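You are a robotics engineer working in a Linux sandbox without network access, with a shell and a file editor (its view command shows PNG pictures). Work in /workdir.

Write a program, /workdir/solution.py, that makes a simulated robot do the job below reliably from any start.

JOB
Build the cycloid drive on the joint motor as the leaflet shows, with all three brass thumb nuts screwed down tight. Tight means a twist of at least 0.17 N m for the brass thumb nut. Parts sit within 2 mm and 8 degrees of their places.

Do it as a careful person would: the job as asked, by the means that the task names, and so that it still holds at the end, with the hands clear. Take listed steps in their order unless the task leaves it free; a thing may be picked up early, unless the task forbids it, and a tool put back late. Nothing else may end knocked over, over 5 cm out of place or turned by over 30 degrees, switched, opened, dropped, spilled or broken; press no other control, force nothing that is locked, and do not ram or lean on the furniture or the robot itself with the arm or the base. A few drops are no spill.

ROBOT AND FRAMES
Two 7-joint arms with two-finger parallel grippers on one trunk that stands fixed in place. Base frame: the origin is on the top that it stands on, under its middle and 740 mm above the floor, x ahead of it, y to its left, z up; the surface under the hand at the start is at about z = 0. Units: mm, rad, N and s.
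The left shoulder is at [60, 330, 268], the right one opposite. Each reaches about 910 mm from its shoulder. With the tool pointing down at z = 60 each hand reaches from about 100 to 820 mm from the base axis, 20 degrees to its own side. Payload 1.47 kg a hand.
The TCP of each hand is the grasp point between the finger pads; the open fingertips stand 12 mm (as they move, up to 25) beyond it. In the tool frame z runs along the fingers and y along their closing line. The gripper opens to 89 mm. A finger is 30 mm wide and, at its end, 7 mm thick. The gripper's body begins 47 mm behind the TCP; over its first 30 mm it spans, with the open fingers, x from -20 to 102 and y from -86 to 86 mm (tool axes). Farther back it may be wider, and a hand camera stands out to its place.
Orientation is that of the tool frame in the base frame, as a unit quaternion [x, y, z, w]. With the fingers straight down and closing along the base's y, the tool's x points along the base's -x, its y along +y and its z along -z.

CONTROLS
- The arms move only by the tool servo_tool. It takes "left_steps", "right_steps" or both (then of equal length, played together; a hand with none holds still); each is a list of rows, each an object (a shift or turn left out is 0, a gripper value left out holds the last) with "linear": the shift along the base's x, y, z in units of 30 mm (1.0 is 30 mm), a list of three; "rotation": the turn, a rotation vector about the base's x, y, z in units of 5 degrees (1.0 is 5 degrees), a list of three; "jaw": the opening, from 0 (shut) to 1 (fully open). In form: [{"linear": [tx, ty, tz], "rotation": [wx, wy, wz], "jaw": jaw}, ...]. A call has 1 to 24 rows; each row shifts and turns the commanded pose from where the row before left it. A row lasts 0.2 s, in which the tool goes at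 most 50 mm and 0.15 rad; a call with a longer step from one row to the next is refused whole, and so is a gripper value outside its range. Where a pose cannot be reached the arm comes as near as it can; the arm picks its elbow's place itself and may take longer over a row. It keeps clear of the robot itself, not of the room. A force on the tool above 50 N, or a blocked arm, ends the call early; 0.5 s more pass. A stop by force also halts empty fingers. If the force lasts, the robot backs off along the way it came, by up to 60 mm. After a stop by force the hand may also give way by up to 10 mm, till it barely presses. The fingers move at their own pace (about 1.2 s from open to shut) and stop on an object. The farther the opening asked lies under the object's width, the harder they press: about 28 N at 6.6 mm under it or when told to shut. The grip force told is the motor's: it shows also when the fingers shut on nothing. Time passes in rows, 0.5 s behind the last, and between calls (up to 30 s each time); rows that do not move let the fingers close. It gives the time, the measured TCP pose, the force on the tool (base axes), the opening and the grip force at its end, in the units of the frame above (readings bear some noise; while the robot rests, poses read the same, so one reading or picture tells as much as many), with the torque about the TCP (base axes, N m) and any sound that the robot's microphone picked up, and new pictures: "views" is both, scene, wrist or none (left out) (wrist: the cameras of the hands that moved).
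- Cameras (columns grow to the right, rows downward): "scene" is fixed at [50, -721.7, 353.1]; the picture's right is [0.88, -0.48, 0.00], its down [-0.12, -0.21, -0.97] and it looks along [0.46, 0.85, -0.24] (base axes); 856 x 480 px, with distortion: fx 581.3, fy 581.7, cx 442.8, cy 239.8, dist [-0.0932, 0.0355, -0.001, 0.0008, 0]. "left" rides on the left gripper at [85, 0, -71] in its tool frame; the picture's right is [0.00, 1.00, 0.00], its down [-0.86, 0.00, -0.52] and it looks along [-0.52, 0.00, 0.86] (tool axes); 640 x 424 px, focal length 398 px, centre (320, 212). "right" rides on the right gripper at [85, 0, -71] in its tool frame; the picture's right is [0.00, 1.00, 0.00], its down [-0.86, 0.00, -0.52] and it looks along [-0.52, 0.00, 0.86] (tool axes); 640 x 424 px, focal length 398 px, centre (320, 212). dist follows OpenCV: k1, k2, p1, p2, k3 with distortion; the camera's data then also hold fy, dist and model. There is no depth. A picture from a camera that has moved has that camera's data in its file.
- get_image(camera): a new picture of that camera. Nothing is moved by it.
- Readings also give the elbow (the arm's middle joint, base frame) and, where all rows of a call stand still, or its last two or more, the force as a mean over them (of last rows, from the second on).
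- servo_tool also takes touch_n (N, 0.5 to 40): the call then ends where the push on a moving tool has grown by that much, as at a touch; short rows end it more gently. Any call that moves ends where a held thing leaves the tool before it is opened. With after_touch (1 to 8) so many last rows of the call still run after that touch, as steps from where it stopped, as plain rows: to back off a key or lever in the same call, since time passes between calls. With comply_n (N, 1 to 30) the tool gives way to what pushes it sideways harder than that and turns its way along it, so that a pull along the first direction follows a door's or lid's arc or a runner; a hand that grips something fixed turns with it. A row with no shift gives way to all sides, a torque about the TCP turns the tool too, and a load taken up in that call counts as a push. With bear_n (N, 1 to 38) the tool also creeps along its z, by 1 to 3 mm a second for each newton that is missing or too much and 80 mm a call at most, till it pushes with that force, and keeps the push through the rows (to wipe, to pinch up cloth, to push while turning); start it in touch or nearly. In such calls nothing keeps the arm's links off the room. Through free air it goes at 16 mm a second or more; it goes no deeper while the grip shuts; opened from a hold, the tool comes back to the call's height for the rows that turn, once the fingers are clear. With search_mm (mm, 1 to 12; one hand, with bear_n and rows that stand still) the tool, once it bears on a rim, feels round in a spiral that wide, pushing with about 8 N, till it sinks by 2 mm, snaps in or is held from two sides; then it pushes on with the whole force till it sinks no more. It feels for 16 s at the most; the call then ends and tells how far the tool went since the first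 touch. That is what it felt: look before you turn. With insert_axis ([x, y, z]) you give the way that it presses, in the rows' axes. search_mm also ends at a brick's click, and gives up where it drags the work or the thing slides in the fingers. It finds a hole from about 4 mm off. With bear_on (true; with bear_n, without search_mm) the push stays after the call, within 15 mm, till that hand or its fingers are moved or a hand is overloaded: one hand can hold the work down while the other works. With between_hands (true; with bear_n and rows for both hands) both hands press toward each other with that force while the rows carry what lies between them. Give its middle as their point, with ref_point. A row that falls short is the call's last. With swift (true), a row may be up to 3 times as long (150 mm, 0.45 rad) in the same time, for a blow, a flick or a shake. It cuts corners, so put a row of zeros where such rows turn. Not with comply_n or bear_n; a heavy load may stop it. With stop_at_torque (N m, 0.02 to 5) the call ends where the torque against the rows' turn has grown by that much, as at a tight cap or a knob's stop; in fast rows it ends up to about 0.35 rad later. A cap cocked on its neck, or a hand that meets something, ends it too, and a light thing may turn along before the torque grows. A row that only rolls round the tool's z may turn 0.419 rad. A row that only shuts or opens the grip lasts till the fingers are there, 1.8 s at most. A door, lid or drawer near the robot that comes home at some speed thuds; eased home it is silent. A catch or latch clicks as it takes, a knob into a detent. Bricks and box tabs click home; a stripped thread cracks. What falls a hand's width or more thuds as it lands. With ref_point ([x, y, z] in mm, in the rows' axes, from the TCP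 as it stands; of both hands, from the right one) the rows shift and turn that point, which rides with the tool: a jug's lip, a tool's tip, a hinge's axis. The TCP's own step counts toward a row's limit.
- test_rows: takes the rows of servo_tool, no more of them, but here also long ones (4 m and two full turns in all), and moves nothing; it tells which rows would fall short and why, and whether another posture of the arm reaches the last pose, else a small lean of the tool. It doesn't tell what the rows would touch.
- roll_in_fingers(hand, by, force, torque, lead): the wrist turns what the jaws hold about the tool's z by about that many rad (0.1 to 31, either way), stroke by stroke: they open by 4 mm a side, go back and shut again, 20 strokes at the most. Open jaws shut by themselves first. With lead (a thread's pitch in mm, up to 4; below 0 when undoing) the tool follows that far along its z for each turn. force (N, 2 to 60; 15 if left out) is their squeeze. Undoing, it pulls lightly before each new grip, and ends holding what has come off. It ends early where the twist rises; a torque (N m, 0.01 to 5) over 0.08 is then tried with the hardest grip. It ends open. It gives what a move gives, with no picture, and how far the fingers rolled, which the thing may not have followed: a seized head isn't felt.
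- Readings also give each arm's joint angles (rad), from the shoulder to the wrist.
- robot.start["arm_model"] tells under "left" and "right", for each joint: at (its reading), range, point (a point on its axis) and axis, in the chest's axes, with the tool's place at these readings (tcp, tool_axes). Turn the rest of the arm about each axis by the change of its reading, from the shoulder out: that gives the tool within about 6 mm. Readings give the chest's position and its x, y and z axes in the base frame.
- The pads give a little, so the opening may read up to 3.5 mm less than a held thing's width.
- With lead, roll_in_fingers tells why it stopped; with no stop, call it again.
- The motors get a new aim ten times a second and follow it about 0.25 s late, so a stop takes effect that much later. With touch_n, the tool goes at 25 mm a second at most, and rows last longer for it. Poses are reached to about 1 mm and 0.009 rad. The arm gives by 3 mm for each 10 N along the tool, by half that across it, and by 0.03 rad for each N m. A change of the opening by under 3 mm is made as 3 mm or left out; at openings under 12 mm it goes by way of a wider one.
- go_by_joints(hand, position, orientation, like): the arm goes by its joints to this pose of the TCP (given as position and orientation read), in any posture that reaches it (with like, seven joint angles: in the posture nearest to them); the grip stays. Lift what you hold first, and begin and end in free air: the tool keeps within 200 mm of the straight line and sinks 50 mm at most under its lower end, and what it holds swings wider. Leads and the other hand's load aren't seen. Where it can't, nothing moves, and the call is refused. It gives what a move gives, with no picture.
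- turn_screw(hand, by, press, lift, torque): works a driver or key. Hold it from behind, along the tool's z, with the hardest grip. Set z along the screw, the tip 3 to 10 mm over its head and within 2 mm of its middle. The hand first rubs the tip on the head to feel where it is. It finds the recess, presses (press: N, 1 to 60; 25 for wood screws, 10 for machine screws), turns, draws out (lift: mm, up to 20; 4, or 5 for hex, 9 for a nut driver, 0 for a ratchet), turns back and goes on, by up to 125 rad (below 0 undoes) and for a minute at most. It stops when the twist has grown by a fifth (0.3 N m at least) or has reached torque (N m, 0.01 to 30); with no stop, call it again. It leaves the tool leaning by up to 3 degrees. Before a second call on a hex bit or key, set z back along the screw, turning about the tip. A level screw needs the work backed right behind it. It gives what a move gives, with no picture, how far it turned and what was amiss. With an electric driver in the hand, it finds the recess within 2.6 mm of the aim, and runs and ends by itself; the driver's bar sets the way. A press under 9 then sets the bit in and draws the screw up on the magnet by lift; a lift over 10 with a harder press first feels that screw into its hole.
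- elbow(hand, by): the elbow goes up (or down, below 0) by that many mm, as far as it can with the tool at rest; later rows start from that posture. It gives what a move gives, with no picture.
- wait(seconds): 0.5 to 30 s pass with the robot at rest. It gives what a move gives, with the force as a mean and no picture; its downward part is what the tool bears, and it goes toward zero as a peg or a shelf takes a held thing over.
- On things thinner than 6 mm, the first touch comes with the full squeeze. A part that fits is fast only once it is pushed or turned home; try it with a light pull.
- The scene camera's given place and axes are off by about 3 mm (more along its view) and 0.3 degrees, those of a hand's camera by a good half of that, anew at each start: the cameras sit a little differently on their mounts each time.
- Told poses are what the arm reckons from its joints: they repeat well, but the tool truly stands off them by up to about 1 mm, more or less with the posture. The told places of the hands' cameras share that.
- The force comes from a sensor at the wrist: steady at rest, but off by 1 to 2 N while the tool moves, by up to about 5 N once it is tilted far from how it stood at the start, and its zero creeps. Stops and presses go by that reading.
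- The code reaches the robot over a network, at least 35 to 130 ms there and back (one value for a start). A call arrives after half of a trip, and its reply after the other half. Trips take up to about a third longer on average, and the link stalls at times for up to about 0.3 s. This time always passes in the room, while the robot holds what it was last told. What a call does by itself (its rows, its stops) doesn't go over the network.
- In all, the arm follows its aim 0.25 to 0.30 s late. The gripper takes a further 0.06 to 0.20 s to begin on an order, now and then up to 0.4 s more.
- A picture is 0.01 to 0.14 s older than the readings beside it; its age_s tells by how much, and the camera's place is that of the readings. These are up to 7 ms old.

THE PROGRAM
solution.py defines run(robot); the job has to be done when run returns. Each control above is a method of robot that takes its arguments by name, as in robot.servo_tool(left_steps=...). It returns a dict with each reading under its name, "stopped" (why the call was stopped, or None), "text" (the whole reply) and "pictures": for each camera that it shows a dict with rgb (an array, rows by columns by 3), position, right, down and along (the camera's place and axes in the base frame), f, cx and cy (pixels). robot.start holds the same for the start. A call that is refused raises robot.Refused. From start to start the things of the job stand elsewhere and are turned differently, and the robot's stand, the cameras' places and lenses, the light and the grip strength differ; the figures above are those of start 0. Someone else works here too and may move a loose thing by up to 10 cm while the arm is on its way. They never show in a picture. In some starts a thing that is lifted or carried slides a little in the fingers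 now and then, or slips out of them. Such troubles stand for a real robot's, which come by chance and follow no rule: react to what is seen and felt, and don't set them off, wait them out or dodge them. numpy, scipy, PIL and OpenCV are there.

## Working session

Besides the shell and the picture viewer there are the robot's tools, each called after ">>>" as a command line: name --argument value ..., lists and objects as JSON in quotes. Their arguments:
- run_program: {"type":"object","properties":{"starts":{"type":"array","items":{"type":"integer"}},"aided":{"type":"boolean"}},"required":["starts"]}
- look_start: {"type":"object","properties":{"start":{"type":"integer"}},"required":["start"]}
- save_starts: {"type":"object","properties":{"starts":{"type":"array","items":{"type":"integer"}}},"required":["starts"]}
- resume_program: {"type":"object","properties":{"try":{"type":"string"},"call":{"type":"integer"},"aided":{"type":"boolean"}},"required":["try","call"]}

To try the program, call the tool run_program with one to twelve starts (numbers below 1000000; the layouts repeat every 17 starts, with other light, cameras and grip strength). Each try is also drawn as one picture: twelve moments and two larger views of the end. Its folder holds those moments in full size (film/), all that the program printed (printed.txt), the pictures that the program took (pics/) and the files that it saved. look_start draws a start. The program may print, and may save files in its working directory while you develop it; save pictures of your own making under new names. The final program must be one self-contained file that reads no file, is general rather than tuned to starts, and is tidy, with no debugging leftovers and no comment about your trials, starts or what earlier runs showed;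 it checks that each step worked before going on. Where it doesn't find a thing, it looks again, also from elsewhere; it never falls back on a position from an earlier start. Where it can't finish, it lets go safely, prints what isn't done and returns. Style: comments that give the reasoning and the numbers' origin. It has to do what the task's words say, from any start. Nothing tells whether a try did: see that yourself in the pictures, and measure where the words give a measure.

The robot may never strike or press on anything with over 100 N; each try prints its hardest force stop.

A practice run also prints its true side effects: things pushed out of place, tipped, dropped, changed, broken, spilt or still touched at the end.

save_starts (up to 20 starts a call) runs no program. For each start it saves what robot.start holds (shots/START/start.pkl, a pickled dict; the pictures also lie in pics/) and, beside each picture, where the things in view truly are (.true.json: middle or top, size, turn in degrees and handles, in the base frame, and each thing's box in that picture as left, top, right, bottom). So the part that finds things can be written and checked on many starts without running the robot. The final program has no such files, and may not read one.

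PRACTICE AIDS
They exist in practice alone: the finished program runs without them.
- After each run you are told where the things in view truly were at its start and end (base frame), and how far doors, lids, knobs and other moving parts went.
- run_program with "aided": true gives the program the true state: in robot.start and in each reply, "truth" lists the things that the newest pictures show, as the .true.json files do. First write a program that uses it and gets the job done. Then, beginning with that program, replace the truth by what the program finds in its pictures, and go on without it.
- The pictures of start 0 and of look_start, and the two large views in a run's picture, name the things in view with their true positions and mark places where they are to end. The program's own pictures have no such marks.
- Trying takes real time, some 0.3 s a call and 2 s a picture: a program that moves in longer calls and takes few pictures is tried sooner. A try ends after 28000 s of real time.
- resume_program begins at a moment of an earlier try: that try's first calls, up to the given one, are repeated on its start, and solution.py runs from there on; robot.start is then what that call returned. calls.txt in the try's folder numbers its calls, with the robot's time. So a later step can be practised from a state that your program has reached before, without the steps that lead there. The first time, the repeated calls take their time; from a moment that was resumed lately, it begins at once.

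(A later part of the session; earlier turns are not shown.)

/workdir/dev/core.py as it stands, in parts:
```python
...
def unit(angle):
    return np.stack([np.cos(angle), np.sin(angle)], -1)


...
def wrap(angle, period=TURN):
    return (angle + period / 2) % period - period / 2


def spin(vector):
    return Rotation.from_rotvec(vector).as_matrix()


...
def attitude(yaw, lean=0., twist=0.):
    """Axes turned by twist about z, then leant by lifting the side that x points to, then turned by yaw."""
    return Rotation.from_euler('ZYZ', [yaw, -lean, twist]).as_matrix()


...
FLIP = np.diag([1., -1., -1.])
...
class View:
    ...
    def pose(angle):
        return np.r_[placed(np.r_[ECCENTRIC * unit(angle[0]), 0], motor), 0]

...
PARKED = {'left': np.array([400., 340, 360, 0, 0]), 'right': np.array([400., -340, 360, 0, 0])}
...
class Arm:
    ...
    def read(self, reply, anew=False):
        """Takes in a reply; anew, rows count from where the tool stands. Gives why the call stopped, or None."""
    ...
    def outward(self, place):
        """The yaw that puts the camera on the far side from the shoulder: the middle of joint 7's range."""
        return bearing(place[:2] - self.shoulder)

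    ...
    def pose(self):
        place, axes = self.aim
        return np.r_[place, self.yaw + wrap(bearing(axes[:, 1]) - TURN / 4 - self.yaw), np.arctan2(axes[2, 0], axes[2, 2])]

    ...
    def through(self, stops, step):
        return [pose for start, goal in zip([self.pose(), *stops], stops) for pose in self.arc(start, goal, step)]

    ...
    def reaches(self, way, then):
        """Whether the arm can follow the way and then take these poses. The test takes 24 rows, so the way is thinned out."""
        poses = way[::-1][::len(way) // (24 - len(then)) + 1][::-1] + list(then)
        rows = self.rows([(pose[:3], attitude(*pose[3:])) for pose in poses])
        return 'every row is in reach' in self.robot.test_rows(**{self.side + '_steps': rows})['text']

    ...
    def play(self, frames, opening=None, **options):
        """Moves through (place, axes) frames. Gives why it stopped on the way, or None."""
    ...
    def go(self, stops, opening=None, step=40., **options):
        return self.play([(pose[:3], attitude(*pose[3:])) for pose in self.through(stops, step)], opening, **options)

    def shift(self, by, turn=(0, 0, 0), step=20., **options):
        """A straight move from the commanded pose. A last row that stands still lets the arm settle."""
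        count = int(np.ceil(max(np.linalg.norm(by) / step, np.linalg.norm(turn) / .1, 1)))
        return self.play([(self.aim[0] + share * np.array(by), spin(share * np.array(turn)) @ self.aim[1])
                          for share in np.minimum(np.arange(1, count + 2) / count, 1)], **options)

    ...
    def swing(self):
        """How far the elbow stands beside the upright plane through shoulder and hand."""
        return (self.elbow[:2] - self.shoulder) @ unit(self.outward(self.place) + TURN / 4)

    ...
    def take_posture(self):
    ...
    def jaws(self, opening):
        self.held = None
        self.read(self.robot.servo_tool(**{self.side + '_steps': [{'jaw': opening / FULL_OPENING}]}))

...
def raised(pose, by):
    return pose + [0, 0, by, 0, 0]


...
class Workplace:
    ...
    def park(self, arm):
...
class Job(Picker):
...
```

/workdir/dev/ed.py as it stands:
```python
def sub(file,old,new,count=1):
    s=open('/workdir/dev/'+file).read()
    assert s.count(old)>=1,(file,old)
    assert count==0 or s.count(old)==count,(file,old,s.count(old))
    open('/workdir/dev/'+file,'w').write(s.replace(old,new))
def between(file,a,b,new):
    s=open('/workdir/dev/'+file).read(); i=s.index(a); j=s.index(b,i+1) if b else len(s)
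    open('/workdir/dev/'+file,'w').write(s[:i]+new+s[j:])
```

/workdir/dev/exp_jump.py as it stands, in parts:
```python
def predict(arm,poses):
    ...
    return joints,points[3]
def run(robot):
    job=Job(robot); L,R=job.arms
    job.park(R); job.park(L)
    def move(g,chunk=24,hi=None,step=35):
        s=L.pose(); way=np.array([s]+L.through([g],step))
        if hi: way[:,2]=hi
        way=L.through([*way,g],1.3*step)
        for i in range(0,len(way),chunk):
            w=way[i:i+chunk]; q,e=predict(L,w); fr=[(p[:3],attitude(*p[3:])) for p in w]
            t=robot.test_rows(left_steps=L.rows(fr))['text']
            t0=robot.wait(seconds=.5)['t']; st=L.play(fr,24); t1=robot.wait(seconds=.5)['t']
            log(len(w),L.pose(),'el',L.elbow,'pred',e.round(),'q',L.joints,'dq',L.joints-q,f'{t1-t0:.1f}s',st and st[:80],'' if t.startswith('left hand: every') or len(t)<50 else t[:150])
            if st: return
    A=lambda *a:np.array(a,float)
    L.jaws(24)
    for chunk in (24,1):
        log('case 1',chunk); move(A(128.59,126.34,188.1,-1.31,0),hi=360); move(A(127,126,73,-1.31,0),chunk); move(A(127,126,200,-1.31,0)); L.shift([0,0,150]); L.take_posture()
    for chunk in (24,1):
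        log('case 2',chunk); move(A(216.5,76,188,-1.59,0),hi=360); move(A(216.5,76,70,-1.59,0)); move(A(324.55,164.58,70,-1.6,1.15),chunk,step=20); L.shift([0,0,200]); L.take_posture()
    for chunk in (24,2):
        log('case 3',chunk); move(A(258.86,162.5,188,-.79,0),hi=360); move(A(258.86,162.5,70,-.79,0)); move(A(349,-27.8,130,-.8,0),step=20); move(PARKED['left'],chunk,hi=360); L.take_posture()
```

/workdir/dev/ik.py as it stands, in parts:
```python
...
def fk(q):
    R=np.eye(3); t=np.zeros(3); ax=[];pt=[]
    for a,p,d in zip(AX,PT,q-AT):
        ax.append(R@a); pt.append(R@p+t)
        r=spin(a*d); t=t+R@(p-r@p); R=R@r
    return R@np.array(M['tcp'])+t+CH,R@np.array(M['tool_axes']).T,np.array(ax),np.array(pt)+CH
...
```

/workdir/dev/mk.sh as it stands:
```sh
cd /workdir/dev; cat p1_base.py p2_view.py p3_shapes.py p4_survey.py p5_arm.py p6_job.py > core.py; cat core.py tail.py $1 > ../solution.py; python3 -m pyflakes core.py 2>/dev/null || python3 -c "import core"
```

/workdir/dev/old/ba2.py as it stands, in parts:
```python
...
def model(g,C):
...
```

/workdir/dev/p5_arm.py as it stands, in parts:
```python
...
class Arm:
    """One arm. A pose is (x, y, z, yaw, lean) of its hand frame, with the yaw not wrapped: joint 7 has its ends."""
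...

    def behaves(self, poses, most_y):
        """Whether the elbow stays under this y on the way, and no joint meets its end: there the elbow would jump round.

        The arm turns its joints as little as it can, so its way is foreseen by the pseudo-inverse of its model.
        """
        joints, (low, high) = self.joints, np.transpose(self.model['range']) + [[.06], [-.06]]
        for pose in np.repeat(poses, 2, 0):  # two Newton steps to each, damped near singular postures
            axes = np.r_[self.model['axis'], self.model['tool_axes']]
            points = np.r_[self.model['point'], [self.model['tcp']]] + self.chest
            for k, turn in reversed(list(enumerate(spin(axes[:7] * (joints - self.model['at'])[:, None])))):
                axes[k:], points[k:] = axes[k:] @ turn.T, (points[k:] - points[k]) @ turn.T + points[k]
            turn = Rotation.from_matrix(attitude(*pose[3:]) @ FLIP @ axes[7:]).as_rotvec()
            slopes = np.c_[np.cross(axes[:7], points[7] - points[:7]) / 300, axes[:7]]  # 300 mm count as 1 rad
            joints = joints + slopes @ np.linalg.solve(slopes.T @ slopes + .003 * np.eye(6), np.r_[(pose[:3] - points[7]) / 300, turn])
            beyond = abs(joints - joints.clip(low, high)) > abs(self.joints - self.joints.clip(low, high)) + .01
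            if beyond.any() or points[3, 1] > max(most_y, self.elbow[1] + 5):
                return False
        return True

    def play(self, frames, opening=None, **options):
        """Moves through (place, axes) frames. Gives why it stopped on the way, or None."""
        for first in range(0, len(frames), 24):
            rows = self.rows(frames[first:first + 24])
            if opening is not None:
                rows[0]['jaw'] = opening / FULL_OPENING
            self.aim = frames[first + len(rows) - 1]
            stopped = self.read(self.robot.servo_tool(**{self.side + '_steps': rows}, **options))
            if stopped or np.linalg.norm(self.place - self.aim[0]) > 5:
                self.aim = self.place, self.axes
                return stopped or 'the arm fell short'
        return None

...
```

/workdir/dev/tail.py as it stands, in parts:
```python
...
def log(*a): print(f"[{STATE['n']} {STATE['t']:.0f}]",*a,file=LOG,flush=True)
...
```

```bash
cd /workdir/dev; sed 's/  */ /g' /workdir/runs/035_start15/log.txt | cut -c1-250
```

```text
[0 0] case 1 24
[0 0] 19 [128.59 126.34 188.1 -1.31 -0. ] el [-234. 306.9 311. ] pred [-233. 304. 310.] q [ 0.05 -1.55 0.83 2.78 0.85 1.78 -0.99] dq [ 0.01 0. 0. 0. -0. -0.01 0.01] 5.7s None 
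[0 0] 6 [127. 126. 73. -1.31 -0. ] el [-63. 440. 515.9] pred [-237. 342. 279.] q [ 0.89 -0.73 0.53 3.09 0.5 0.78 -0.37] dq [ 0.68 0.85 -0.75 0.1 -0.79 -0.85 0.58] 3.7s None 
[0 0] 6 [127. 126. 200. -1.31 -0. ] el [-105. 484.8 461. ] pred [-107. 483. 461.] q [ 0.83 -1.03 0.36 2.84 0.31 1.31 -0.36] dq [ 0.01 0. -0. 0. -0.01 -0. 0.01] 2.9s None 
[0 0] case 1 1
[0 0] 19 [128.59 126.34 188.1 -1.31 -0. ] el [-232.8 306. 312.8] pred [-233. 303. 309.] q [ 0.05 -1.54 0.83 2.78 0.85 1.78 -0.99] dq [ 0.01 0.01 0. -0. -0.01 -0.01 0.01] 5.5s None 
[0 0] 1 [128.59 126.34 188.1 -1.31 -0. ] el [-232.8 306.7 312. ] pred [-233. 306. 313.] q [ 0.05 -1.54 0.83 2.78 0.85 1.78 -0.99] dq [ 0. -0. 0. -0. 0. -0. 0.] 1.9s None 
[0 0] 1 [128.19 126.25 159.32 -1.31 -0. ] el [-235.1 314.1 300.9] pred [-235. 315. 300.] q [ 0.09 -1.57 0.92 2.84 0.94 1.75 -0.98] dq [-0. 0. 0.01 -0. 0. -0. 0. ] 1.9s None 
[0 0] 1 [127.8 126.17 130.55 -1.31 -0. ] el [-237. 323. 289.8] pred [-237. 325. 290.] q [ 0.13 -1.59 1.03 2.9 1.04 1.71 -0.97] dq [-0. -0. 0.01 -0. 0. 0. 0. ] 1.9s None 
[0 0] 1 [127.4 126.08 101.78 -1.31 -0. ] el [-139.9 431.1 464. ] pred [-237. 334. 282.] q [ 0.63 -0.97 0.77 3.02 0.72 1.07 -0.58] dq [ 0.46 0.62 -0.37 0.07 -0.44 -0.61 0.38] 2.6s None 
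[0 0] 1 [127. 126. 73. -1.31 -0. ] el [-76. 432. 512.] pred [-128. 422. 480.] q [ 0.82 -0.74 0.61 3.08 0.57 0.8 -0.43] dq [ 0.19 0.12 -0.24 0.02 -0.23 -0.12 0.17] 2.2s None 
[0 0] 1 [127. 126. 73. -1.31 -0. ] el [-75.8 433. 511.9] pred [-77. 435. 511.] q [ 0.82 -0.75 0.61 3.08 0.58 0.8 -0.43] dq [-0. 0.01 0.01 -0. 0. -0. 0. ] 1.9s None 
[0 0] 6 [127. 126. 200. -1.31 -0. ] el [-119. 474. 458.] pred [-122. 473. 455.] q [ 0.77 -1.04 0.41 2.83 0.36 1.33 -0.41] dq [ 0.01 0.01 -0.01 0. -0.01 -0.01 0.01] 2.9s None 
[0 0] case 2 24
[0 0] 18 [216.5 76. 188. -1.59 -0. ] el [-169. 256.8 443.1] pred [-172. 257. 440.] q [-0.13 -1.04 0.95 2.61 0.8 1.39 -1.28] dq [ 0. 0. -0. 0. -0. -0. -0.] 5.3s None 
[0 0] 6 [216.5 76. 70. -1.59 -0. ] el [-148.1 231.8 457.1] pred [-148. 232. 458.] q [-0.21 -0.91 1.35 2.75 1.1 1.05 -1.36] dq [-0. -0. 0. 0. 0. 0.01 -0. ] 2.9s None 
[0 0] 12 [273.5 107. 75.6 -1.66 0.69] el [ 94.1 466. 531. ] pred [147. 378. 549.] q [ 1.49 -0.56 -1. 3.02 0.87 0.19 -2.01] dq [ 2.36 -0.75 -1.74 0.26 -0.39 -0.9 0.83] 4.8s stopped in row 9 (left hand): the force on the tool passed its limit at 85 N (
[0 0] case 2 1
[0 0] 18 [216.5 76. 188. -1.59 -0. ] el [-168.9 256.9 443. ] pred [-172. 257. 440.] q [-0.13 -1.04 0.95 2.6 0.79 1.39 -1.28] dq [ 0. 0.01 0. -0. -0.01 -0.01 0. ] 5.2s None 
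[0 0] 6 [216.5 76. 70. -1.59 -0. ] el [-148.9 231.8 456.2] pred [-147. 233. 458.] q [-0.21 -0.91 1.35 2.75 1.09 1.04 -1.36] dq [ 0. -0.01 0. 0. 0. 0. -0. ] 2.8s None 
[0 0] 1 [216.5 76. 70. -1.59 -0. ] el [-148.9 231.8 456.2] pred [-148. 232. 457.] q [-0.21 -0.91 1.35 2.75 1.09 1.04 -1.36] dq [ 0. -0. 0. 0. 0. -0. 0.] 1.8s None 
[0 0] 1 [228.78 82.33 70. -1.59 0.11] el [-139. 237. 469.1] pred [-141. 237. 467.] q [-0.21 -0.87 1.29 2.81 1.19 0.97 -1.49] dq [ 0. -0. 0. 0. -0. -0.01 0. ] 1.8s None 
[0 0] 1 [240.8 89.26 70. -1.59 0.23] el [-79.9 276.1 525.1] pred [-127. 240. 482.] q [-0.05 -0.59 1.07 2.88 1.15 0.71 -1.57] dq [ 0.16 0.21 -0.15 0.02 -0.15 -0.22 0.09] 2.2s None 
[0 0] 1 [252.55 96.77 70. -1.59 0.34] el [-63.1 282.1 535.1] pred [-64. 282. 534.] q [-0.04 -0.54 0.96 2.92 1.27 0.68 -1.78] dq [ 0. -0. 0. 0. 0. -0. -0.] 1.9s None 
[0 0] 1 [263.98 104.85 70. -1.59 0.46] el [-45. 285. 542.9] pred [-45. 285. 543.] q [-0.05 -0.49 0.85 2.94 1.38 0.69 -1.99] dq [ 0. -0.01 0. 0. 0. 0. 0. ] 1.9s None 
[0 0] 1 [271.4 108.1 73.1 -1.59 0.54] el [-31.1 285.9 548.1] pred [-23. 287. 551.] q [-0.08 -0.45 0.78 2.94 1.43 0.72 -2.12] dq [ 0.02 -0.04 0.03 -0. -0.02 -0.01 0.08] 2.1s stopped in row 1 (left hand): the force on the tool passed its limit at 50 N 
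[0 0] case 3 24
[0 0] 14 [258.86 162.5 188. -0.79 -0. ] el [-164.9 199. 413. ] pred [-167. 199. 409.] q [-0.37 -1.17 0.87 2.7 0.78 1.48 -0.83] dq [ 0. 0.01 0.01 -0. -0.01 -0. 0.01] 4.5s None 
[0 0] 6 [258.86 162.5 70. -0.79 -0. ] el [-121.1 226.2 480.1] pred [-148. 190. 429.] q [-0.29 -0.83 1.17 2.89 0.98 0.96 -0.78] dq [ 0.11 0.21 -0.1 0.02 -0.15 -0.19 0.11] 3.1s None 
[0 0] 14 [276.2 134.8 79.3 -0.76 -0.06] el [-91.2 206.1 492. ] pred [-18. 149. 491.] q [-0.43 -0.76 1.25 2.74 0.89 0.99 -0.68] dq [ 0.47 -0.06 -0.39 0.57 0.08 -0.1 -0.19] 2.7s stopped in row 6 (left hand): the force on the tool passed its limit at 58
[0 0] 20 [400. 340. 360. 0. 0.] el [ -3.2 220. 537. ] pred [ -2. 219. 537.] q [-0.83 -0.58 0.56 2.09 0.3 1.55 -0.35] dq [ 0.01 0. -0.01 0. -0. -0.01 -0. ] 5.6s None 
[0 0] case 3 2
[0 0] 14 [258.86 162.5 188. -0.79 -0. ] el [-165. 198.1 410.9] pred [-167. 198. 409.] q [-0.38 -1.18 0.86 2.7 0.78 1.48 -0.83] dq [ 0. 0. -0. -0. -0. 0. 0.01] 4.5s None 
[0 0] 6 [258.86 162.5 70. -0.79 -0. ] el [-121.9 225.9 478.8] pred [-148. 189. 427.] q [-0.29 -0.84 1.17 2.89 0.99 0.96 -0.79] dq [ 0.11 0.21 -0.1 0.02 -0.15 -0.19 0.11] 3.3s None 
[0 0] 14 [276.7 134.6 80.1 -0.74 -0.06] el [-91.1 205. 493. ] pred [-19. 148. 489.] q [-0.43 -0.76 1.25 2.74 0.89 0.99 -0.68] dq [ 0.46 -0.06 -0.39 0.57 0.08 -0.09 -0.19] 2.8s stopped in row 6 (left hand): the force on the tool passed its limit at 64
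[0 0] 2 [276.7 134.6 160.07 -0.74 -0.06] el [-125. 219.1 472.1] pred [-127. 221. 472.] q [-0.34 -0.9 0.98 2.65 0.73 1.26 -0.65] dq [ 0. -0.01 -0. 0.01 0.01 -0. -0.01] 2.1s None 
[0 0] 2 [276.7 134.6 240.04 -0.74 -0.06] el [-130. 221. 469.9] pred [-131. 222. 469.] q [-0.35 -0.94 0.81 2.48 0.6 1.48 -0.63] dq [ 0. -0.01 -0. 0.01 0. -0.01 -0.01] 2.1s None 
[0 0] 2 [276.7 134.6 320.01 -0.74 -0.06] el [-118.9 223.9 480.9] pred [-119. 223. 481.] q [-0.37 -0.9 0.7 2.27 0.5 1.67 -0.61] dq [ 0.01 -0. -0.01 0.01 -0. -0.01 -0.01] 2.1s None 
[0 0] 2 [293.19 147.38 360. -0.67 -0.05] el [-98. 219.7 494.9] pred [-97. 220. 496.] q [-0.44 -0.83 0.66 2.14 0.45 1.74 -0.58] dq [ 0. -0. -0. 0. 0. -0. -0.02] 2.1s None 
[0 0] 2 [323.81 176.98 360. -0.54 -0.04] el [-78.8 215. 504.8] pred [-77. 213. 505.] q [-0.52 -0.78 0.65 2.13 0.42 1.7 -0.53] dq [ 0.02 -0. -0.01 0.01 -0. -0.01 -0.01] 2.1s None 
[0 0] 2 [350.58 211.62 360. -0.4 -0.03] el [-58. 213.7 515.1] pred [-57. 211. 515.] q [-0.59 -0.73 0.63 2.13 0.39 1.66 -0.48] dq [ 0.02 0. -0.01 0.01 -0. -0.01 -0.01] 2.1s None 
[0 0] 2 [372.68 250.79 360. -0.27 -0.02] el [-37.9 212. 522.8] pred [-38. 213. 523.] q [-0.68 -0.68 0.62 2.11 0.36 1.62 -0.44] dq [-0.01 -0.01 0. 0. 0. -0. -0.02] 2.1s None 
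[0 0] 2 [389.38 293.84 360. -0.13 -0.01] el [-19. 213.1 529.9] pred [-19. 214. 530.] q [-0.77 -0.63 0.6 2.1 0.34 1.59 -0.41] dq [-0.01 -0. -0. 0. 0.01 0. -0.02] 2.1s None 
[0 0] 2 [400. 340. 360. 0. 0.] el [ -3.9 219.1 537. ] pred [ -2. 217. 536.] q [-0.83 -0.59 0.56 2.1 0.3 1.55 -0.36] dq [ 0.02 0. -0.01 0.01 -0. -0.01 -0.01] 2.1s None 
[0 0] 1 [400. 340. 360. 0. 0.] el [ -3.8 219. 537. ] pred [ -2. 219. 537.] q [-0.83 -0.59 0.56 2.1 0.3 1.55 -0.36] dq [ 0.01 -0.01 -0.01 0.01 0. -0.01 -0.01] 1.9s None 
```

```bash
cd /workdir/dev; python3 - <<'E'
s=open('exp_jump.py').read()
i=s.index("    job.park(R)"); j=s.index("    def move")
s=s[:i]+"    log(L.pose(),L.elbow,L.joints,L.swing()); L.yaw=L.outward(L.place)+wrap(L.yaw-L.outward(L.place))\n"+s[j:s.index("    L.jaws(24)")]+"    move(PARKED['left'],2,hi=360)\n"
s=s.replace("job=Job(robot);","robot.start.setdefault('arm_model',pickle.load(open('/workdir/shots/13/start.pkl','rb'))['arm_model']) if 'arm_model' not in robot.start else None\n    job=Job(robot);")
open('exp_jump2.py','w').write(s)
E
sh mk.sh exp_jump2.py
```

```text
(no output)
```

>>> resume_program --try "034_start30" --call 1126 --aided true

```text
start 30: the program ran to its end; ended at 1299 s after 28 calls; force stops 0; side effects: none; picture: runs/036_start30/film.png
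truly, at the start (base frame, mm): bronze roller middle [229.0, 239.0, 7.0], turned 33.0 degrees; bronze roller middle [405.0, -196.0, 7.0], turned -73.0 degrees; bronze roller middle [397.0, 27.0, 7.0], turned -38.0 degrees; bronze roller middle [442.0, 121.0, 7.0], turned 74.0 degrees; bronze roller middle [226.0, -145.0, 7.0], turned 162.0 degrees; bronze roller middle [305.0, 168.0, 7.0], turned -155.0 degrees; bronze roller middle [345.0, 205.0, 7.0], turned 18.0 degrees; bronze roller middle [125.0, 135.0, 7.0], turned 129.0 degrees; small bearing middle [152.0, 3.0, 7.0], turned -133.0 degrees; large bearing middle [253.0, 50.0, 5.0], turned -134.0 degrees; lobed disc middle [487.0, -63.0, 9.0], turned 62.0 degrees; output hub middle [495.0, -291.0, 25.0], turned -57.0 degrees; three-armed cover middle [286.0, -241.0, 9.0], turned -175.0 degrees; brass thumb nut middle [157.0, 58.0, 7.0], turned 35.0 degrees; brass thumb nut middle [299.0, 227.0, 7.0], turned 91.0 degrees; brass thumb nut middle [447.0, 304.0, 7.0], turned 85.0 degrees
truly, at the end (base frame, mm): bronze roller middle [351.0, 99.0, 7.0], turned 18.0 degrees; bronze roller middle [363.0, -42.0, 53.0], turned 69.0 degrees; bronze roller middle [335.0, -30.0, 53.0], turned -150.0 degrees; bronze roller middle [307.0, -42.0, 53.0], turned 133.0 degrees; bronze roller middle [375.0, -70.0, 53.0], turned 124.0 degrees; bronze roller middle [295.0, -70.0, 53.0], turned -167.0 degrees; bronze roller middle [306.0, -98.0, 53.0], turned -57.0 degrees; bronze roller middle [335.0, -110.0, 53.0], turned 130.0 degrees; small bearing middle [152.0, 3.0, 7.0], turned -133.0 degrees; large bearing middle [253.0, 50.0, 5.0], turned -134.0 degrees; lobed disc middle [487.0, -63.0, 9.0], turned 62.0 degrees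; output hub middle [495.0, -291.0, 25.0], turned -57.0 degrees; three-armed cover middle [286.0, -241.0, 9.0], turned -175.0 degrees; brass thumb nut middle [157.0, 58.0, 7.0], turned 35.0 degrees; brass thumb nut middle [299.0, 227.0, 7.0], turned 91.0 degrees; brass thumb nut middle [447.0, 304.0, 7.0], turned 85.0 degrees
```

```bash
cd /workdir/dev; sed 's/  */ /g' /workdir/runs/036_start30/log.txt | cut -c1-220
```

```text
[0 0] [348.9 -27.9 110. -1.28 -0. ] [181.8 309.1 539.1] [-0.23 0.33 1.15 2.23 -0.41 0.82 -0.09] 81.64814965713158
[0 0] 2 [348.9 -27.9 193.33 -1.28 -0. ] el [117.1 307. 559. ] pred [119. 303. 559.] q [-0.65 0.11 1.57 2.14 -0.13 1. -0.29] dq [-0.12 0.03 0.13 0.01 -0.05 -0.01 0.04] 2.0s None 
[0 0] 2 [348.9 -27.9 276.67 -1.28 -0. ] el [131.9 341. 557.1] pred [127. 338. 558.] q [-0.9 0.24 1.9 1.97 -0.25 1.25 -0.19] dq [ 0.02 0.04 -0.01 0.01 -0.04 -0. 0.03] 2.1s None 
[0 0] 2 [348.9 -27.9 360. -1.28 -0. ] el [128. 335. 558.1] pred [129. 337. 558.] q [-0.89 0.22 1.93 1.73 -0.21 1.49 -0.22] dq [-0.02 0.01 0.02 0.01 -0.01 -0.01 0.01] 2.0s None 
[0 0] 2 [379.09 21.29 360. -1.11 -0. ] el [140.1 371.1 552.1] pred [139. 369. 552.] q [-1.03 0.34 2.02 1.78 -0.31 1.51 -0.08] dq [ 0. 0.01 0.01 0.01 -0.01 -0. 0.01] 2.1s None 
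[0 0] 2 [401.75 72.32 360. -0.94 -0. ] el [142. 406. 544.1] pred [141. 404. 545.] q [-1.17 0.45 2.09 1.83 -0.38 1.54 0.04] dq [ 0. 0.01 0.01 0.01 -0.01 -0. 0.01] 2.0s None 
[0 0] 2 [416.9 124.11 360. -0.77 -0. ] el [132.9 433.8 537.1] pred [135. 435. 536.] q [-1.31 0.52 2.15 1.87 -0.42 1.57 0.14] dq [-0.01 -0. 0.01 0. 0.01 -0. -0.01] 2.0s None 
[0 0] 2 [422.6 164.7 360.8 -0.64 0. ] el [114.1 449. 536.1] pred [119. 461. 529.] q [-1.47 0.54 2.22 1.92 -0.43 1.57 0.18] dq [-0.03 -0.05 0.02 -0. 0.04 -0.02 -0.05] 3.0s stopped in row 2 (left hand): the arm was blocked
```

```bash
cd /workdir/dev; python3 - <<'E'
s=open('exp_jump.py').read()
s=s[:s.index("def run")]+'''
def run(robot):
    job=Job(robot); L,R=job.arms; D=[]
    job.park(R); job.park(L); L.jaws(0)
    for rng in (210,230,250,270,290):
      for turn in (-2,0,2):
        for mode in ((0,1) if turn==0 else (0,)):
            out=-.12 if rng>220 else .1
            g=np.r_[L.shoulder+rng*unit(out),188,out+turn,0]
            s=L.pose(); way=np.array([s]+L.through([g],35)); way[:,2]=360
            if not L.reaches(L.through([*way,g],45),[raised(g,-160)]): log(rng,turn,'out of reach'); continue
            L.go([*way,g],step=45); row=[]
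            for z in ((73,28,44,110) if mode==0 else (150,120,100,85,73,60,50,40,28,44,110)):
                w=L.through([raised(g,z-188)],40 if z>70 else 5); q,e=predict(L,w); q0=L.joints
                st=L.play([(p[:3],attitude(*p[3:])) for p in w],**({'touch_n':5} if z<70 else {}))
                D.append((rng,turn,mode,z,q0,q,L.joints,L.elbow)); row.append(f'{z}:{L.swing():.0f}'+('*' if abs(L.joints-q).max()>.04 else '')+('!' if st else ''))
                if z==28: low=L.joints
            log(rng,turn,' '.join(row),low)
            L.shift([0,0,250],step=40); L.take_posture()
    pickle.dump(D,open('D.pkl','wb'))
'''
open('exp_jump3.py','w').write(s)
E
sh mk.sh exp_jump3.py; python3 - <<'E'
import pickle,numpy as np
L=pickle.load(open('/workdir/dev/layouts.pkl','rb')); print(type(L), (L[0] if isinstance(L,list) else list(L.items())[0]))
E
```

```text
<class 'dict'> (0, {('bronze roller', (np.int64(397), np.int64(255))): -110.0, ('bronze roller', (np.int64(221), np.int64(187))): 35.0, ('bronze roller', (np.int64(553), np.int64(264))): 132.0, ('bronze roller', (np.int64(360), np.int64(454))): 80.0, ('bronze roller', (np.int64(363), np.int64(354))): -90.0, ('bronze roller', (np.int64(425), np.int64(188))): -5.0, ('small bearing', (np.int64(266), np.int64(-175))): 74.0, ('large bearing', (np.int64(488), np.int64(16))): -72.0, ('lobed disc', (np.int64(332), np.int64(-166))): -86.0, ('output hub', (np.int64(174), np.int64(-219))): 143.0, ('three-armed cover', (np.int64(471), np.int64(-170))): -89.0, ('brass thumb nut', (np.int64(198), np.int64(-113))): 128.0, ('brass thumb nut', (np.int64(421), np.int64(373))): -65.0, ('brass thumb nut', (np.int64(262), np.int64(131))): -130.0, ('cycloid drive leaflet', (np.int64(657), np.int64(-69))): -88.0})
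```

>>> run_program --starts '[15]' --aided true

```text
start 15: the program ran to its end; ended at 332 s after 200 calls; force stops 0; side effects: none; picture: runs/037_start15/film.png
truly, at the start (base frame, mm): bronze roller middle [164.0, 229.0, 7.0], turned 7.0 degrees; bronze roller middle [440.0, 46.0, 7.0], turned 155.0 degrees; bronze roller middle [562.0, 344.0, 7.0], turned 116.0 degrees; bronze roller middle [437.0, 408.0, 7.0], turned -35.0 degrees; bronze roller middle [344.0, 260.0, 7.0], turned 118.0 degrees; bronze roller middle [441.0, 110.0, 7.0], turned -166.0 degrees; bronze roller middle [394.0, 248.0, 7.0], turned -65.0 degrees; bronze roller middle [277.0, 483.0, 7.0], turned -99.0 degrees; small bearing middle [478.0, -8.0, 7.0], turned 13.0 degrees; large bearing middle [377.0, -107.0, 5.0], turned -30.0 degrees; lobed disc middle [212.0, -53.0, 9.0], turned 162.0 degrees; output hub middle [284.0, -158.0, 25.0], turned -24.0 degrees; three-armed cover middle [455.0, -243.0, 9.0], turned 159.0 degrees; brass thumb nut middle [295.0, 276.0, 7.0], turned -165.0 degrees; brass thumb nut middle [384.0, 424.0, 7.0], turned -76.0 degrees; brass thumb nut middle [266.0, 424.0, 7.0], turned 41.0 degrees
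truly, at the end (base frame, mm): bronze roller middle [440.0, 46.0, 7.0], turned 155.0 degrees; bronze roller middle [562.0, 344.0, 7.0], turned 116.0 degrees; bronze roller middle [437.0, 408.0, 7.0], turned -35.0 degrees; bronze roller middle [344.0, 260.0, 7.0], turned 118.0 degrees; bronze roller middle [441.0, 110.0, 7.0], turned -166.0 degrees; bronze roller middle [394.0, 248.0, 7.0], turned -65.0 degrees; bronze roller middle [277.0, 483.0, 7.0], turned -99.0 degrees; small bearing middle [478.0, -8.0, 7.0], turned 13.0 degrees; large bearing middle [377.0, -107.0, 5.0], turned -30.0 degrees; lobed disc middle [212.0, -53.0, 9.0], turned 162.0 degrees; output hub middle [284.0, -158.0, 25.0], turned -24.0 degrees; three-armed cover middle [455.0, -243.0, 9.0], turned 159.0 degrees; brass thumb nut middle [295.0, 276.0, 7.0], turned -166.0 degrees; brass thumb nut middle [384.0, 424.0, 7.0], turned -76.0 degrees; cycloid drive leaflet middle [636.0, 82.0, 133.0], turned -96.0 degrees
```

```bash
cd /workdir/dev; sed 's/  */ /g' /workdir/runs/037_start15/log.txt | cut -c1-220; python3 - <<'E'
import pickle,numpy as np,re,glob
L=pickle.load(open('/workdir/dev/layouts.pkl','rb'))
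for k,v in L.items():
    leaf=[p for (n,p) in v if 'leaflet' in n]
    out=[]
    for (n,p) in v:
        d=np.array(p,float)-[60,330]; r=np.hypot(*d)
        if r<285 and 'leaflet' not in n: out.append(f"{n.split()[-1]}{tuple(int(a) for a in p)} r{r:.0f} a{np.arctan2(d[1],d[0]):.2f}")
    print(k,out)
E
grep -h "calibrate left" /workdir/runs/0*/log.txt | awk '{print $6,$7,$8}' | sort | uniq -c | head -40
```

```text
[0 0] 210 -2 73:-42 28:-28 44:-32 110:-51 [-0.27 -0.45 0.29 3.15 0.29 0.44 -2.18]
[0 0] 210 0 73:-86* 28:-44* 44:-52 110:-72 [-0.36 -0.46 0.44 3.15 0.44 0.45 -0.26]
[0 0] 210 0 150:-179 120:-176 100:-140* 85:-106* 73:-80* 60:-70 50:-62 40:-53 28:-46 44:-54 110:-76 [-0.38 -0.46 0.47 3.15 0.47 0.45 -0.29]
[0 0] 210 2 73:-74* 28:-46* 44:-53 110:-71 [-0.37 -0.46 0.46 3.15 0.45 0.45 1.73]
[0 0] 230 -2 73:-61 28:-40 44:-48 110:-71 [-0.2 -0.37 0.45 3.08 0.39 0.42 -2.25]
[0 0] 230 0 73:-115* 28:-62* 44:-73 110:-100 [-0.35 -0.4 0.67 3.07 0.57 0.45 -0.36]
[0 0] 230 0 150:-203 120:-195 100:-194 85:-143* 73:-115* 60:-98* 50:-82* 40:-72 28:-64 44:-74 110:-103 [-0.35 -0.39 0.68 3.07 0.59 0.45 -0.38]
[0 0] 230 2 73:-115* 28:-64* 44:-75 110:-100 [-0.36 -0.4 0.68 3.07 0.58 0.45 1.64]
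[0 0] 250 -2 73:-60 28:-38 44:-45 110:-71 [-0.27 -0.28 0.51 3.01 0.35 0.4 -2.24]
[0 0] 250 0 73:-179 28:-72* 44:-86 110:-120 [-0.56 -0.34 0.87 2.99 0.62 0.45 -0.41]
[0 0] 250 0 150:-197 120:-190 100:-188 85:-183 73:-178 60:-129* 50:-111* 40:-89* 28:-72* 44:-86 110:-118 [-0.54 -0.35 0.85 3. 0.62 0.45 -0.41]
[0 0] 250 2 73:-187 28:-71* 44:-84 110:-118 [-0.54 -0.34 0.85 3. 0.61 0.45 1.6 ]
[0 0] 270 -2 73:-56 28:-33 44:-41 110:-70 [-0.35 -0.21 0.55 2.95 0.29 0.39 -2.2 ]
[0 0] 270 0 73:-169 28:-107* 44:-123 110:-162 [-0.9 -0.39 1.23 2.9 0.8 0.52 -0.55]
[0 0] 270 0 150:-191 120:-183 100:-181 85:-174 73:-168 60:-160 50:-157 40:-127* 28:-109 44:-125 110:-163 [-0.89 -0.4 1.23 2.91 0.82 0.52 -0.55]
[0 0] play the arm fell short [327.9 296.2 137.5]
[0 0] play the arm fell short [327.5 296.9 132.5]
[0 0] play the arm fell short [327.6 296.7 132.7]
[0 0] play the arm fell short [327.6 296.8 132.7]
[0 0] 270 2 73:-278*! 28:-275*! 44:-275*! 110:-275*! [-1.46 -2.02 1.06 2.69 1.3 2.19 0.89]
[0 0] 290 -2 73:-47 28:-22 44:-33 110:-65 [-0.38 -0.14 0.55 2.89 0.2 0.37 -2.14]
[0 0] 290 0 73:-157 28:-123 44:-136 110:-173 [-1.08 -0.42 1.4 2.83 0.87 0.56 -0.6 ]
[0 0] 290 0 150:-181 120:-173 100:-168 85:-162 73:-155 60:-146 50:-143 40:-134 28:-122 44:-135 110:-171 [-1.1 -0.41 1.41 2.83 0.85 0.56 -0.59]
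[0 0] 290 2 73:-198* 28:-133* 44:-146 110:-175 [-1.11 -0.46 1.43 2.82 0.9 0.59 1.37]
0 ['roller(221, 187) r215 a-0.73', 'nut(262, 131) r284 a-0.78']
1 ['roller(196, 221) r174 a-0.68', 'roller(323, 224) r284 a-0.38', 'roller(277, 272) r225 a-0.26', 'nut(277, 149) r283 a-0.70', 'nut(315, 416) r269 a0.33', 'nut(208, 93) r279 a-1.01']
2 ['roller(288, 376) r233 a0.20', 'roller(224, 348) r165 a0.11', 'nut(220, 114) r269 a-0.93']
3 ['roller(160, 367) r107 a0.35', 'roller(332, 278) r277 a-0.19', 'roller(203, 150) r230 a-0.90', 'nut(174, 201) r172 a-0.85']
4 ['roller(243, 232) r208 a-0.49', 'roller(222, 302) r164 a-0.17', 'roller(290, 250) r244 a-0.33', 'disc(245, 146) r261 a-0.78']
5 ['roller(175, 121) r239 a-1.07', 'roller(292, 356) r233 a0.11', 'roller(205, 268) r158 a-0.40', 'nut(232, 114) r276 a-0.90', 'nut(150, 233) r132 a-0.82', 'nut(212, 325) r152 a-0.03']
6 ['roller(286, 249) r240 a-0.34']
7 ['roller(234, 119) r273 a-0.88', 'roller(316, 421) r272 a0.34', 'roller(158, 63) r284 a-1.22', 'nut(297, 303) r239 a-0.11']
8 ['roller(219, 186) r215 a-0.74', 'roller(278, 171) r270 a-0.63', 'nut(190, 269) r144 a-0.44', 'nut(306, 225) r267 a-0.40']
9 ['roller(183, 246) r149 a-0.60', 'roller(149, 239) r127 a-0.80', 'roller(233, 250) r191 a-0.43', 'roller(299, 304) r240 a-0.11']
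10 ['roller(290, 248) r244 a-0.34', 'roller(335, 340) r275 a0.04', 'roller(187, 318) r128 a-0.09', 'nut(161, 95) r256 a-1.16', 'nut(271, 372) r215 a0.20']
11 ['roller(164, 288) r112 a-0.38', 'roller(272, 277) r219 a-0.24']
12 ['roller(209, 362) r152 a0.21', 'roller(162, 182) r180 a-0.97', 'nut(251, 242) r210 a-0.43']
13 ['roller(229, 239) r192 a-0.49', 'roller(125, 135) r206 a-1.25', 'nut(299, 227) r260 a-0.41']
14 ['roller(128, 241) r112 a-0.92', 'roller(249, 259) r202 a-0.36', 'roller(177, 237) r149 a-0.67', 'roller(203, 84) r285 a-1.04', 'nut(318, 262) r267 a-0.26', 'nut(242, 132) r269 a-0.83']
15 ['roller(164, 229) r145 a-0.77', 'roller(277, 483) r266 a0.61', 'nut(295, 276) r241 a-0.23', 'nut(266, 424) r226 a0.43']
16 ['roller(246, 265) r197 a-0.34']
      1 [284.97 -20.05] 0.0005
      1 [284.97 -20.41] 0.0030
      1 [285. 80.14] 0.0030
      1 [285.05 -69.93] -0.0001
      1 [333.3 29.77] -0.0019
      1 [333.46 30.04] -0.0029
      1 [334.08 -69.2 ]
      1 [334.2 -68.95] 0.0027
      1 [334.23 -70.04] -0.0024
      1 [334.28 30.83] 0.0012
      1 [334.61 -20.9 ]
      1 [334.62 30.52] -0.0011
      1 [334.66 30.43] -0.0021
      1 [334.75 29.3 ]
      1 [334.76 29.98] -0.0016
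      1 [334.77 30.12] -0.0016
      1 [334.79 -70.4 ]
      1 [334.85 -70.25] 0.0037
      1 [334.87 28.89] -0.0019
      1 [334.93 30.39] 0.0014
      1 [334.98 -69.82] 0.0011
      1 [335.01 29.79] 0.0008
      1 [335.05 79.37] 0.0002
      1 [335.09 -19.64] -0.0018
      1 [335.11 -20.01] 0.0030
      1 [335.12 130.5 ]
      1 [335.18 30.21] 0.0017
      1 [335.24 -21.17] 0.0043
      1 [335.26 79.7 ]
      1 [335.38 30.51] 0.0021
      1 [335.42 29.93] -0.0000
      1 [335.48 30.8 ]
      1 [335.62 30.05] 0.0003
      1 [335.8 -20.43] 0.0032
```

```bash
cd /workdir/dev; cat > t_jump.py <<'E'
from ik import *
np.set_printoptions(suppress=True,precision=2,linewidth=200)
D=pickle.load(open('/workdir/runs/037_start15/D.pkl','rb'))
rows=[(r,t,m,z,qp,q,abs(q-qp).max()>.04) for r,t,m,z,q0,qp,q,el in D if not(r==270 and t==2)]
extra=[([0.13,-1.59,1.03,2.9,1.04,1.71,-0.97],0),([0.63,-0.97,0.77,3.02,0.72,1.07,-0.58],1),([0.82,-0.74,0.61,3.08,0.57,0.8,-0.43],1),([-0.21,-0.87,1.29,2.81,1.19,0.97,-1.49],0),([-0.05,-0.59,1.07,2.88,1.15,0.71,-1.57],1),([-0.29,-0.83,1.17,2.89,0.98,0.96,-0.78],1),([-0.05,-0.49,0.85,2.94,1.38,0.69,-1.99],0)]
def feats(q):
    p,R,ax,pt=fk(np.array(q)); w=pt[4]; f=ax[4]  # forearm axis through wrist
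    s=np.linspace(0,342,60)[:,None]; fore=w+s*f*np.sign((pt[3]-w)@f)
    sh=pt[0]; col=np.c_[np.tile(sh[:2],(30,1)),np.linspace(0,268,30)]
    d=np.linalg.norm(fore[:,None]-col,axis=2); i,j=np.unravel_index(d.argmin(),d.shape)
    side=[np.linalg.norm(fore-(sh+k*ax[1]),axis=1).min() for k in(-60,60)]
    return np.array([d.min(),s[i,0],col[j,2],*side,q[1],q[2],q[3],q[4],q[5]])
print('jumped: actual | predicted')
for r,t,m,z,qp,q,j in rows:
    if j and t==0: print(r,z,feats(q),feats(qp)[[0,3,4]])
print('free')
for r,t,m,z,qp,q,j in rows:
    if not j and z<=100 and (m==1 or t<0 and z==28) and z!=44: print(r,t,z,feats(q))
for q,j in extra: print(j,feats(q))
E
python3 t_jump.py
```

```text
jumped: actual | predicted
210 73 [140.17  52.17 268.   121.11 178.4   -0.78   0.54   3.11   0.51   0.81] [151.15 110.78 201.48]
210 28 [128.51  46.37 268.   116.23 163.46  -0.46   0.44   3.15   0.44   0.45] [132.35 110.54 173.25]
210 100 [155.52  57.97 268.   126.37 198.92  -0.97   0.69   3.05   0.65   1.03] [160.61 124.71 207.85]
210 85 [146.26  52.17 268.   123.17 186.59  -0.85   0.59   3.09   0.57   0.9 ] [150.45 119.54 195.34]
210 73 [139.29  52.17 268.   121.99 176.42  -0.76   0.51   3.11   0.49   0.79] [142.57 118.41 183.94]
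230 73 [161.8   57.97 268.   129.53 206.75  -0.71   0.74   3.03   0.66   0.79] [173.03 125.91 226.05]
230 28 [150.32  52.17 268.   122.43 193.36  -0.4    0.67   3.07   0.57   0.45] [156.12 118.36 204.68]
230 85 [168.34  57.97 268.   132.15 215.29  -0.82   0.81   3.01   0.73   0.91] [176.11 130.99 227.89]
230 73 [161.8   57.97 268.   129.53 206.75  -0.71   0.74   3.03   0.67   0.79] [166.14 128.05 214.35]
230 60 [157.81  57.97 268.   126.95 202.12  -0.62   0.72   3.05   0.64   0.69] [160.03 126.04 206.15]
230 50 [154.37  52.17 268.   126.08 197.3   -0.54   0.67   3.06   0.6    0.61] [156.82 124.76 201.95]
250 28 [173.45  57.97 268.   133.78 222.19  -0.34   0.87   2.99   0.62   0.45] [186.91 131.41 244.01]
250 60 [181.56  63.76 268.   138.34 232.06  -0.61   0.94   2.96   0.77   0.73] [187.95 137.66 242.2 ]
250 50 [178.21  63.76 268.   135.88 228.32  -0.53   0.93   2.97   0.74   0.65] [180.07 135.28 231.54]
250 40 [174.86  63.76 268.   135.51 223.33  -0.44   0.86   2.99   0.66   0.55] [177.3  133.39 228.35]
250 28 [171.75  57.97 268.   132.92 220.1   -0.35   0.85   3.     0.62   0.45] [173.72 132.61 223.3 ]
270 28 [198.37  69.56 268.   144.94 254.04  -0.39   1.23   2.9    0.8    0.52] [202.59 146.71 259.44]
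270 40 [198.37  69.56 268.   146.21 253.34  -0.49   1.18   2.9    0.85   0.62] [203.09 148.78 259.07]
free
210 -2 28 [127.92  46.37 268.   125.05 155.85  -0.45   0.29   3.15   0.29   0.44]
210 0 60 [134.64  52.17 268.   118.51 171.49  -0.68   0.5    3.13   0.48   0.69]
210 0 50 [132.01  52.17 268.   117.24 168.25  -0.62   0.48   3.13   0.47   0.62]
210 0 40 [129.97  52.17 268.   116.68 165.44  -0.55   0.46   3.14   0.46   0.54]
210 0 28 [128.51  46.37 268.   114.85 164.43  -0.46   0.47   3.15   0.47   0.45]
230 -2 28 [147.71  52.17 268.   132.89 182.15  -0.37   0.45   3.08   0.39   0.42]
230 0 100 [179.05  63.76 268.   136.48 229.26  -1.01   0.93   2.97   0.86   1.11]
230 0 40 [152.35  52.17 268.   124.95 194.89  -0.47   0.66   3.06   0.58   0.53]
230 0 28 [151.48  52.17 268.   123.1  194.72  -0.39   0.68   3.07   0.59   0.45]
250 -2 28 [167.49  57.97 268.   148.17 203.3   -0.28   0.51   3.01   0.35   0.4 ]
250 0 100 [197.55  69.56 268.   153.31 247.95  -0.9    0.97   2.9    0.84   1.05]
250 0 85 [192.36  69.56 268.   145.92 244.27  -0.85   1.02   2.92   0.88   0.98]
250 0 73 [189.9   69.56 268.   141.58 242.97  -0.8    1.06   2.93   0.91   0.92]
270 -2 28 [185.46  63.76 268.   162.82 222.28  -0.21   0.55   2.95   0.29   0.39]
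270 0 100 [212.09  75.36 268.   166.56 262.66  -0.81   1.01   2.85   0.82   0.99]
270 0 85 [208.35  75.36 268.   160.78 260.33  -0.76   1.06   2.86   0.85   0.92]
270 0 73 [205.94  75.36 268.   156.61 259.02  -0.71   1.1    2.87   0.88   0.85]
270 0 60 [204.07  75.36 268.   152.85 258.28  -0.65   1.16   2.88   0.9    0.79]
270 0 50 [203.26  75.36 268.   150.34 258.46  -0.62   1.22   2.88   0.93   0.74]
270 0 28 [197.01  69.56 268.   143.58 252.71  -0.4    1.23   2.91   0.82   0.52]
290 -2 28 [202.18  69.56 268.   179.11 238.19  -0.14   0.55   2.89   0.2    0.37]
290 0 100 [228.79  86.95 268.   182.33 279.26  -0.72   1.05   2.79   0.78   0.94]
290 0 85 [225.2   81.15 268.   176.76 277.01  -0.67   1.1    2.8    0.81   0.87]
290 0 73 [223.12  81.15 268.   173.06 275.99  -0.62   1.15   2.81   0.82   0.81]
290 0 60 [220.77  81.15 268.   168.96 274.75  -0.56   1.21   2.82   0.83   0.74]
290 0 50 [220.24  81.15 268.   166.97 275.1   -0.53   1.26   2.82   0.85   0.69]
290 0 40 [218.94  81.15 268.   164.35 274.58  -0.48   1.32   2.82   0.86   0.63]
290 0 28 [218.41  81.15 268.   162.38 274.89  -0.41   1.41   2.83   0.85   0.56]
0 [198.64  69.56 268.   151.88 250.49  -1.59   1.03   2.9    1.04   1.71]
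1 [165.22  57.97 268.   131.06 211.11  -0.97   0.77   3.02   0.72   1.07]
1 [148.    52.17 268.   123.89 188.83  -0.74   0.61   3.08   0.57   0.8 ]
0 [222.59  81.15 268.   168.91 277.61  -0.87   1.29   2.81   1.19   0.97]
1 [204.07  75.36 268.   155.92 256.51  -0.59   1.07   2.88   1.15   0.71]
1 [201.36  69.56 268.   149.7  255.93  -0.83   1.17   2.89   0.98   0.96]
0 [187.68  63.76 268.   148.89 235.18  -0.49   0.85   2.94   1.38   0.69]
```

```bash
cd /workdir/dev; python3 - <<'E'
from ed import *
between('p5_arm.py','    def behaves(','    def play(','''    def forecast(self, poses):
        """The joint angles and the elbow's place at each pose.

        The arm turns its joints as little as it can, so its way is foreseen by the pseudo-inverse of its model.
        """
        joints = self.joints
        for pose in np.repeat(poses, 2, 0):  # two Newton steps to each, damped near singular postures
            axes = np.r_[self.model['axis'], self.model['tool_axes']]
            points = np.r_[self.model['point'], [self.model['tcp']]] + self.chest
            for k, turn in reversed(list(enumerate(spin(axes[:7] * (joints - self.model['at'])[:, None])))):
                axes[k:], points[k:] = axes[k:] @ turn.T, (points[k:] - points[k]) @ turn.T + points[k]
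            turn = Rotation.from_matrix(attitude(*pose[3:]) @ FLIP @ axes[7:]).as_rotvec()
            # Folded up, the arm raises its elbow to keep the forearm off the shoulder: this sum stays under 3.19 rad.
            folding = np.array([0, 0, np.sign(joints[2]) / 4, 1, 0, 0, 0])
            excess = max(folding @ joints - 3.19, 0)
            slopes = np.c_[np.cross(axes[:7], points[7] - points[:7]) / 300, axes[:7], 3 * folding * (excess > 0)]
            wanted = np.r_[(pose[:3] - points[7]) / 300, turn, -3 * excess]  # 300 mm count as 1 rad
            joints = joints + slopes @ np.linalg.solve(slopes.T @ slopes + .003 * np.eye(7), wanted)
            yield joints, points[3]

    def behaves(self, poses, most_y):
        """Whether the elbow stays under this y on the way, and no joint meets its end: there the elbow would jump round."""
        (low, high), doubt = np.transpose(self.model['range']) + [[.06], [-.06]], 0
        for joints, elbow in self.forecast(poses):
            doubt = 80 if abs(joints[1]) < .2 else doubt  # from an upright upper arm on, the forecast is that loose
            beyond = abs(joints - joints.clip(low, high)) > abs(self.joints - self.joints.clip(low, high)) + .01
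            if beyond.any() or elbow[1] > max(most_y - doubt, self.elbow[1] + 5):
                return False
        return True

''')
E
sh mk.sh; cat > t_jump2.py <<'E'
from ik import *
np.set_printoptions(suppress=True,precision=2,linewidth=200)
D=pickle.load(open('/workdir/runs/037_start15/D.pkl','rb'))
class R: start=S
a=Arm(R,'left'); last=None
for r,t,m,z,q0,qp,q,el in D:
    if m==1 or (r==270 and t==2): continue
    out=-.12 if r>220 else .1
    if z==73: a.joints=q0; z0=188
    g=np.r_[a.shoulder+r*unit(out),z,out+t,0]
    w=[g+[0,0,(z0-z)*(1-s),0,0] for s in np.linspace(0,1,int(abs(z0-z)/40)+2)[1:]]
    *_,(j,e)=a.forecast(w+w[-1:]); a.joints=j; z0=z
    if z in(28,110): print(r,t,z,e.round(),el.round(),j[1:4],q[1:4])
E
python3 t_jump2.py
```

```text
210 -2 28 [-15. 310. 555.] [-14. 294. 554.] [-0.44  0.13  3.16] [-0.45  0.29  3.15]
210 -2 110 [-123.  289.  499.] [-120.  261.  495.] [-0.86  0.11  3.07] [-0.88  0.26  3.06]
210 0 28 [-15. 310. 555.] [-14. 278. 552.] [-0.44  0.13  3.16] [-0.46  0.44  3.15]
210 0 110 [-123.  290.  499.] [-118.  240.  489.] [-0.86  0.11  3.07] [-0.9   0.36  3.06]
210 2 28 [-15. 310. 555.] [-12. 277. 552.] [-0.44  0.13  3.16] [-0.46  0.46  3.15]
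210 2 110 [-123.  290.  499.] [-119.  241.  489.] [-0.86  0.11  3.07] [-0.9   0.35  3.06]
230 -2 28 [  7. 297. 559.] [  4. 296. 558.] [-0.36  0.44  3.08] [-0.37  0.45  3.08]
230 -2 110 [-101.  277.  512.] [-104.  278.  511.] [-0.77  0.39  3.  ] [-0.78  0.38  3.  ]
230 0 28 [  7. 297. 559.] [  1. 274. 554.] [-0.36  0.44  3.08] [-0.4   0.67  3.07]
230 0 110 [-101.  281.  513.] [-106.  249.  501.] [-0.76  0.37  3.  ] [-0.82  0.53  3.  ]
230 2 28 [  7. 297. 559.] [  1. 273. 554.] [-0.36  0.44  3.08] [-0.4   0.68  3.07]
230 2 110 [-101.  281.  513.] [-106.  250.  502.] [-0.76  0.37  3.  ] [-0.82  0.52  3.  ]
250 -2 28 [ 31. 294. 562.] [ 31. 295. 562.] [-0.28  0.52  3.01] [-0.28  0.51  3.01]
250 -2 110 [-73. 272. 528.] [-75. 274. 527.] [-0.67  0.44  2.94] [-0.67  0.42  2.95]
250 0 28 [ 27. 273. 558.] [ 26. 261. 556.] [-0.32  0.76  3.  ] [-0.34  0.87  2.99]
250 0 110 [-75. 229. 513.] [-77. 226. 511.] [-0.74  0.65  2.93] [-0.75  0.67  2.93]
250 2 28 [ 27. 273. 558.] [ 25. 263. 556.] [-0.32  0.76  3.  ] [-0.34  0.85  3.  ]
250 2 110 [-75. 229. 513.] [-77. 228. 512.] [-0.74  0.65  2.93] [-0.74  0.66  2.93]
270 -2 28 [ 53. 297. 564.] [ 54. 298. 564.] [-0.21  0.57  2.95] [-0.21  0.55  2.95]
270 -2 110 [-47. 271. 540.] [-47. 273. 540.] [-0.57  0.48  2.88] [-0.57  0.47  2.88]
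270 0 28 [ 45. 238. 551.] [ 39. 225. 546.] [-0.32  1.1   2.92] [-0.39  1.23  2.9 ]
270 0 110 [-50. 183. 503.] [-50. 180. 500.] [-0.76  0.9   2.85] [-0.77  0.91  2.85]
290 -2 28 [ 73. 303. 564.] [ 74. 306. 564.] [-0.14  0.61  2.88] [-0.14  0.55  2.89]
290 -2 110 [-21. 272. 548.] [-23. 275. 548.] [-0.49  0.52  2.82] [-0.49  0.49  2.83]
290 0 28 [ 56. 207. 539.] [ 53. 207. 539.] [-0.42  1.41  2.83] [-0.42  1.4   2.83]
290 0 110 [-26. 169. 504.] [-29. 167. 500.] [-0.74  1.01  2.78] [-0.76  1.01  2.79]
290 2 28 [ 10.  39. 310.] [ 52. 197. 534.] [-1.43  1.55  2.75] [-0.46  1.43  2.82]
290 2 110 [  6.  43. 328.] [-28. 165. 500.] [-1.42  1.24  2.71] [-0.76  1.02  2.78]
```

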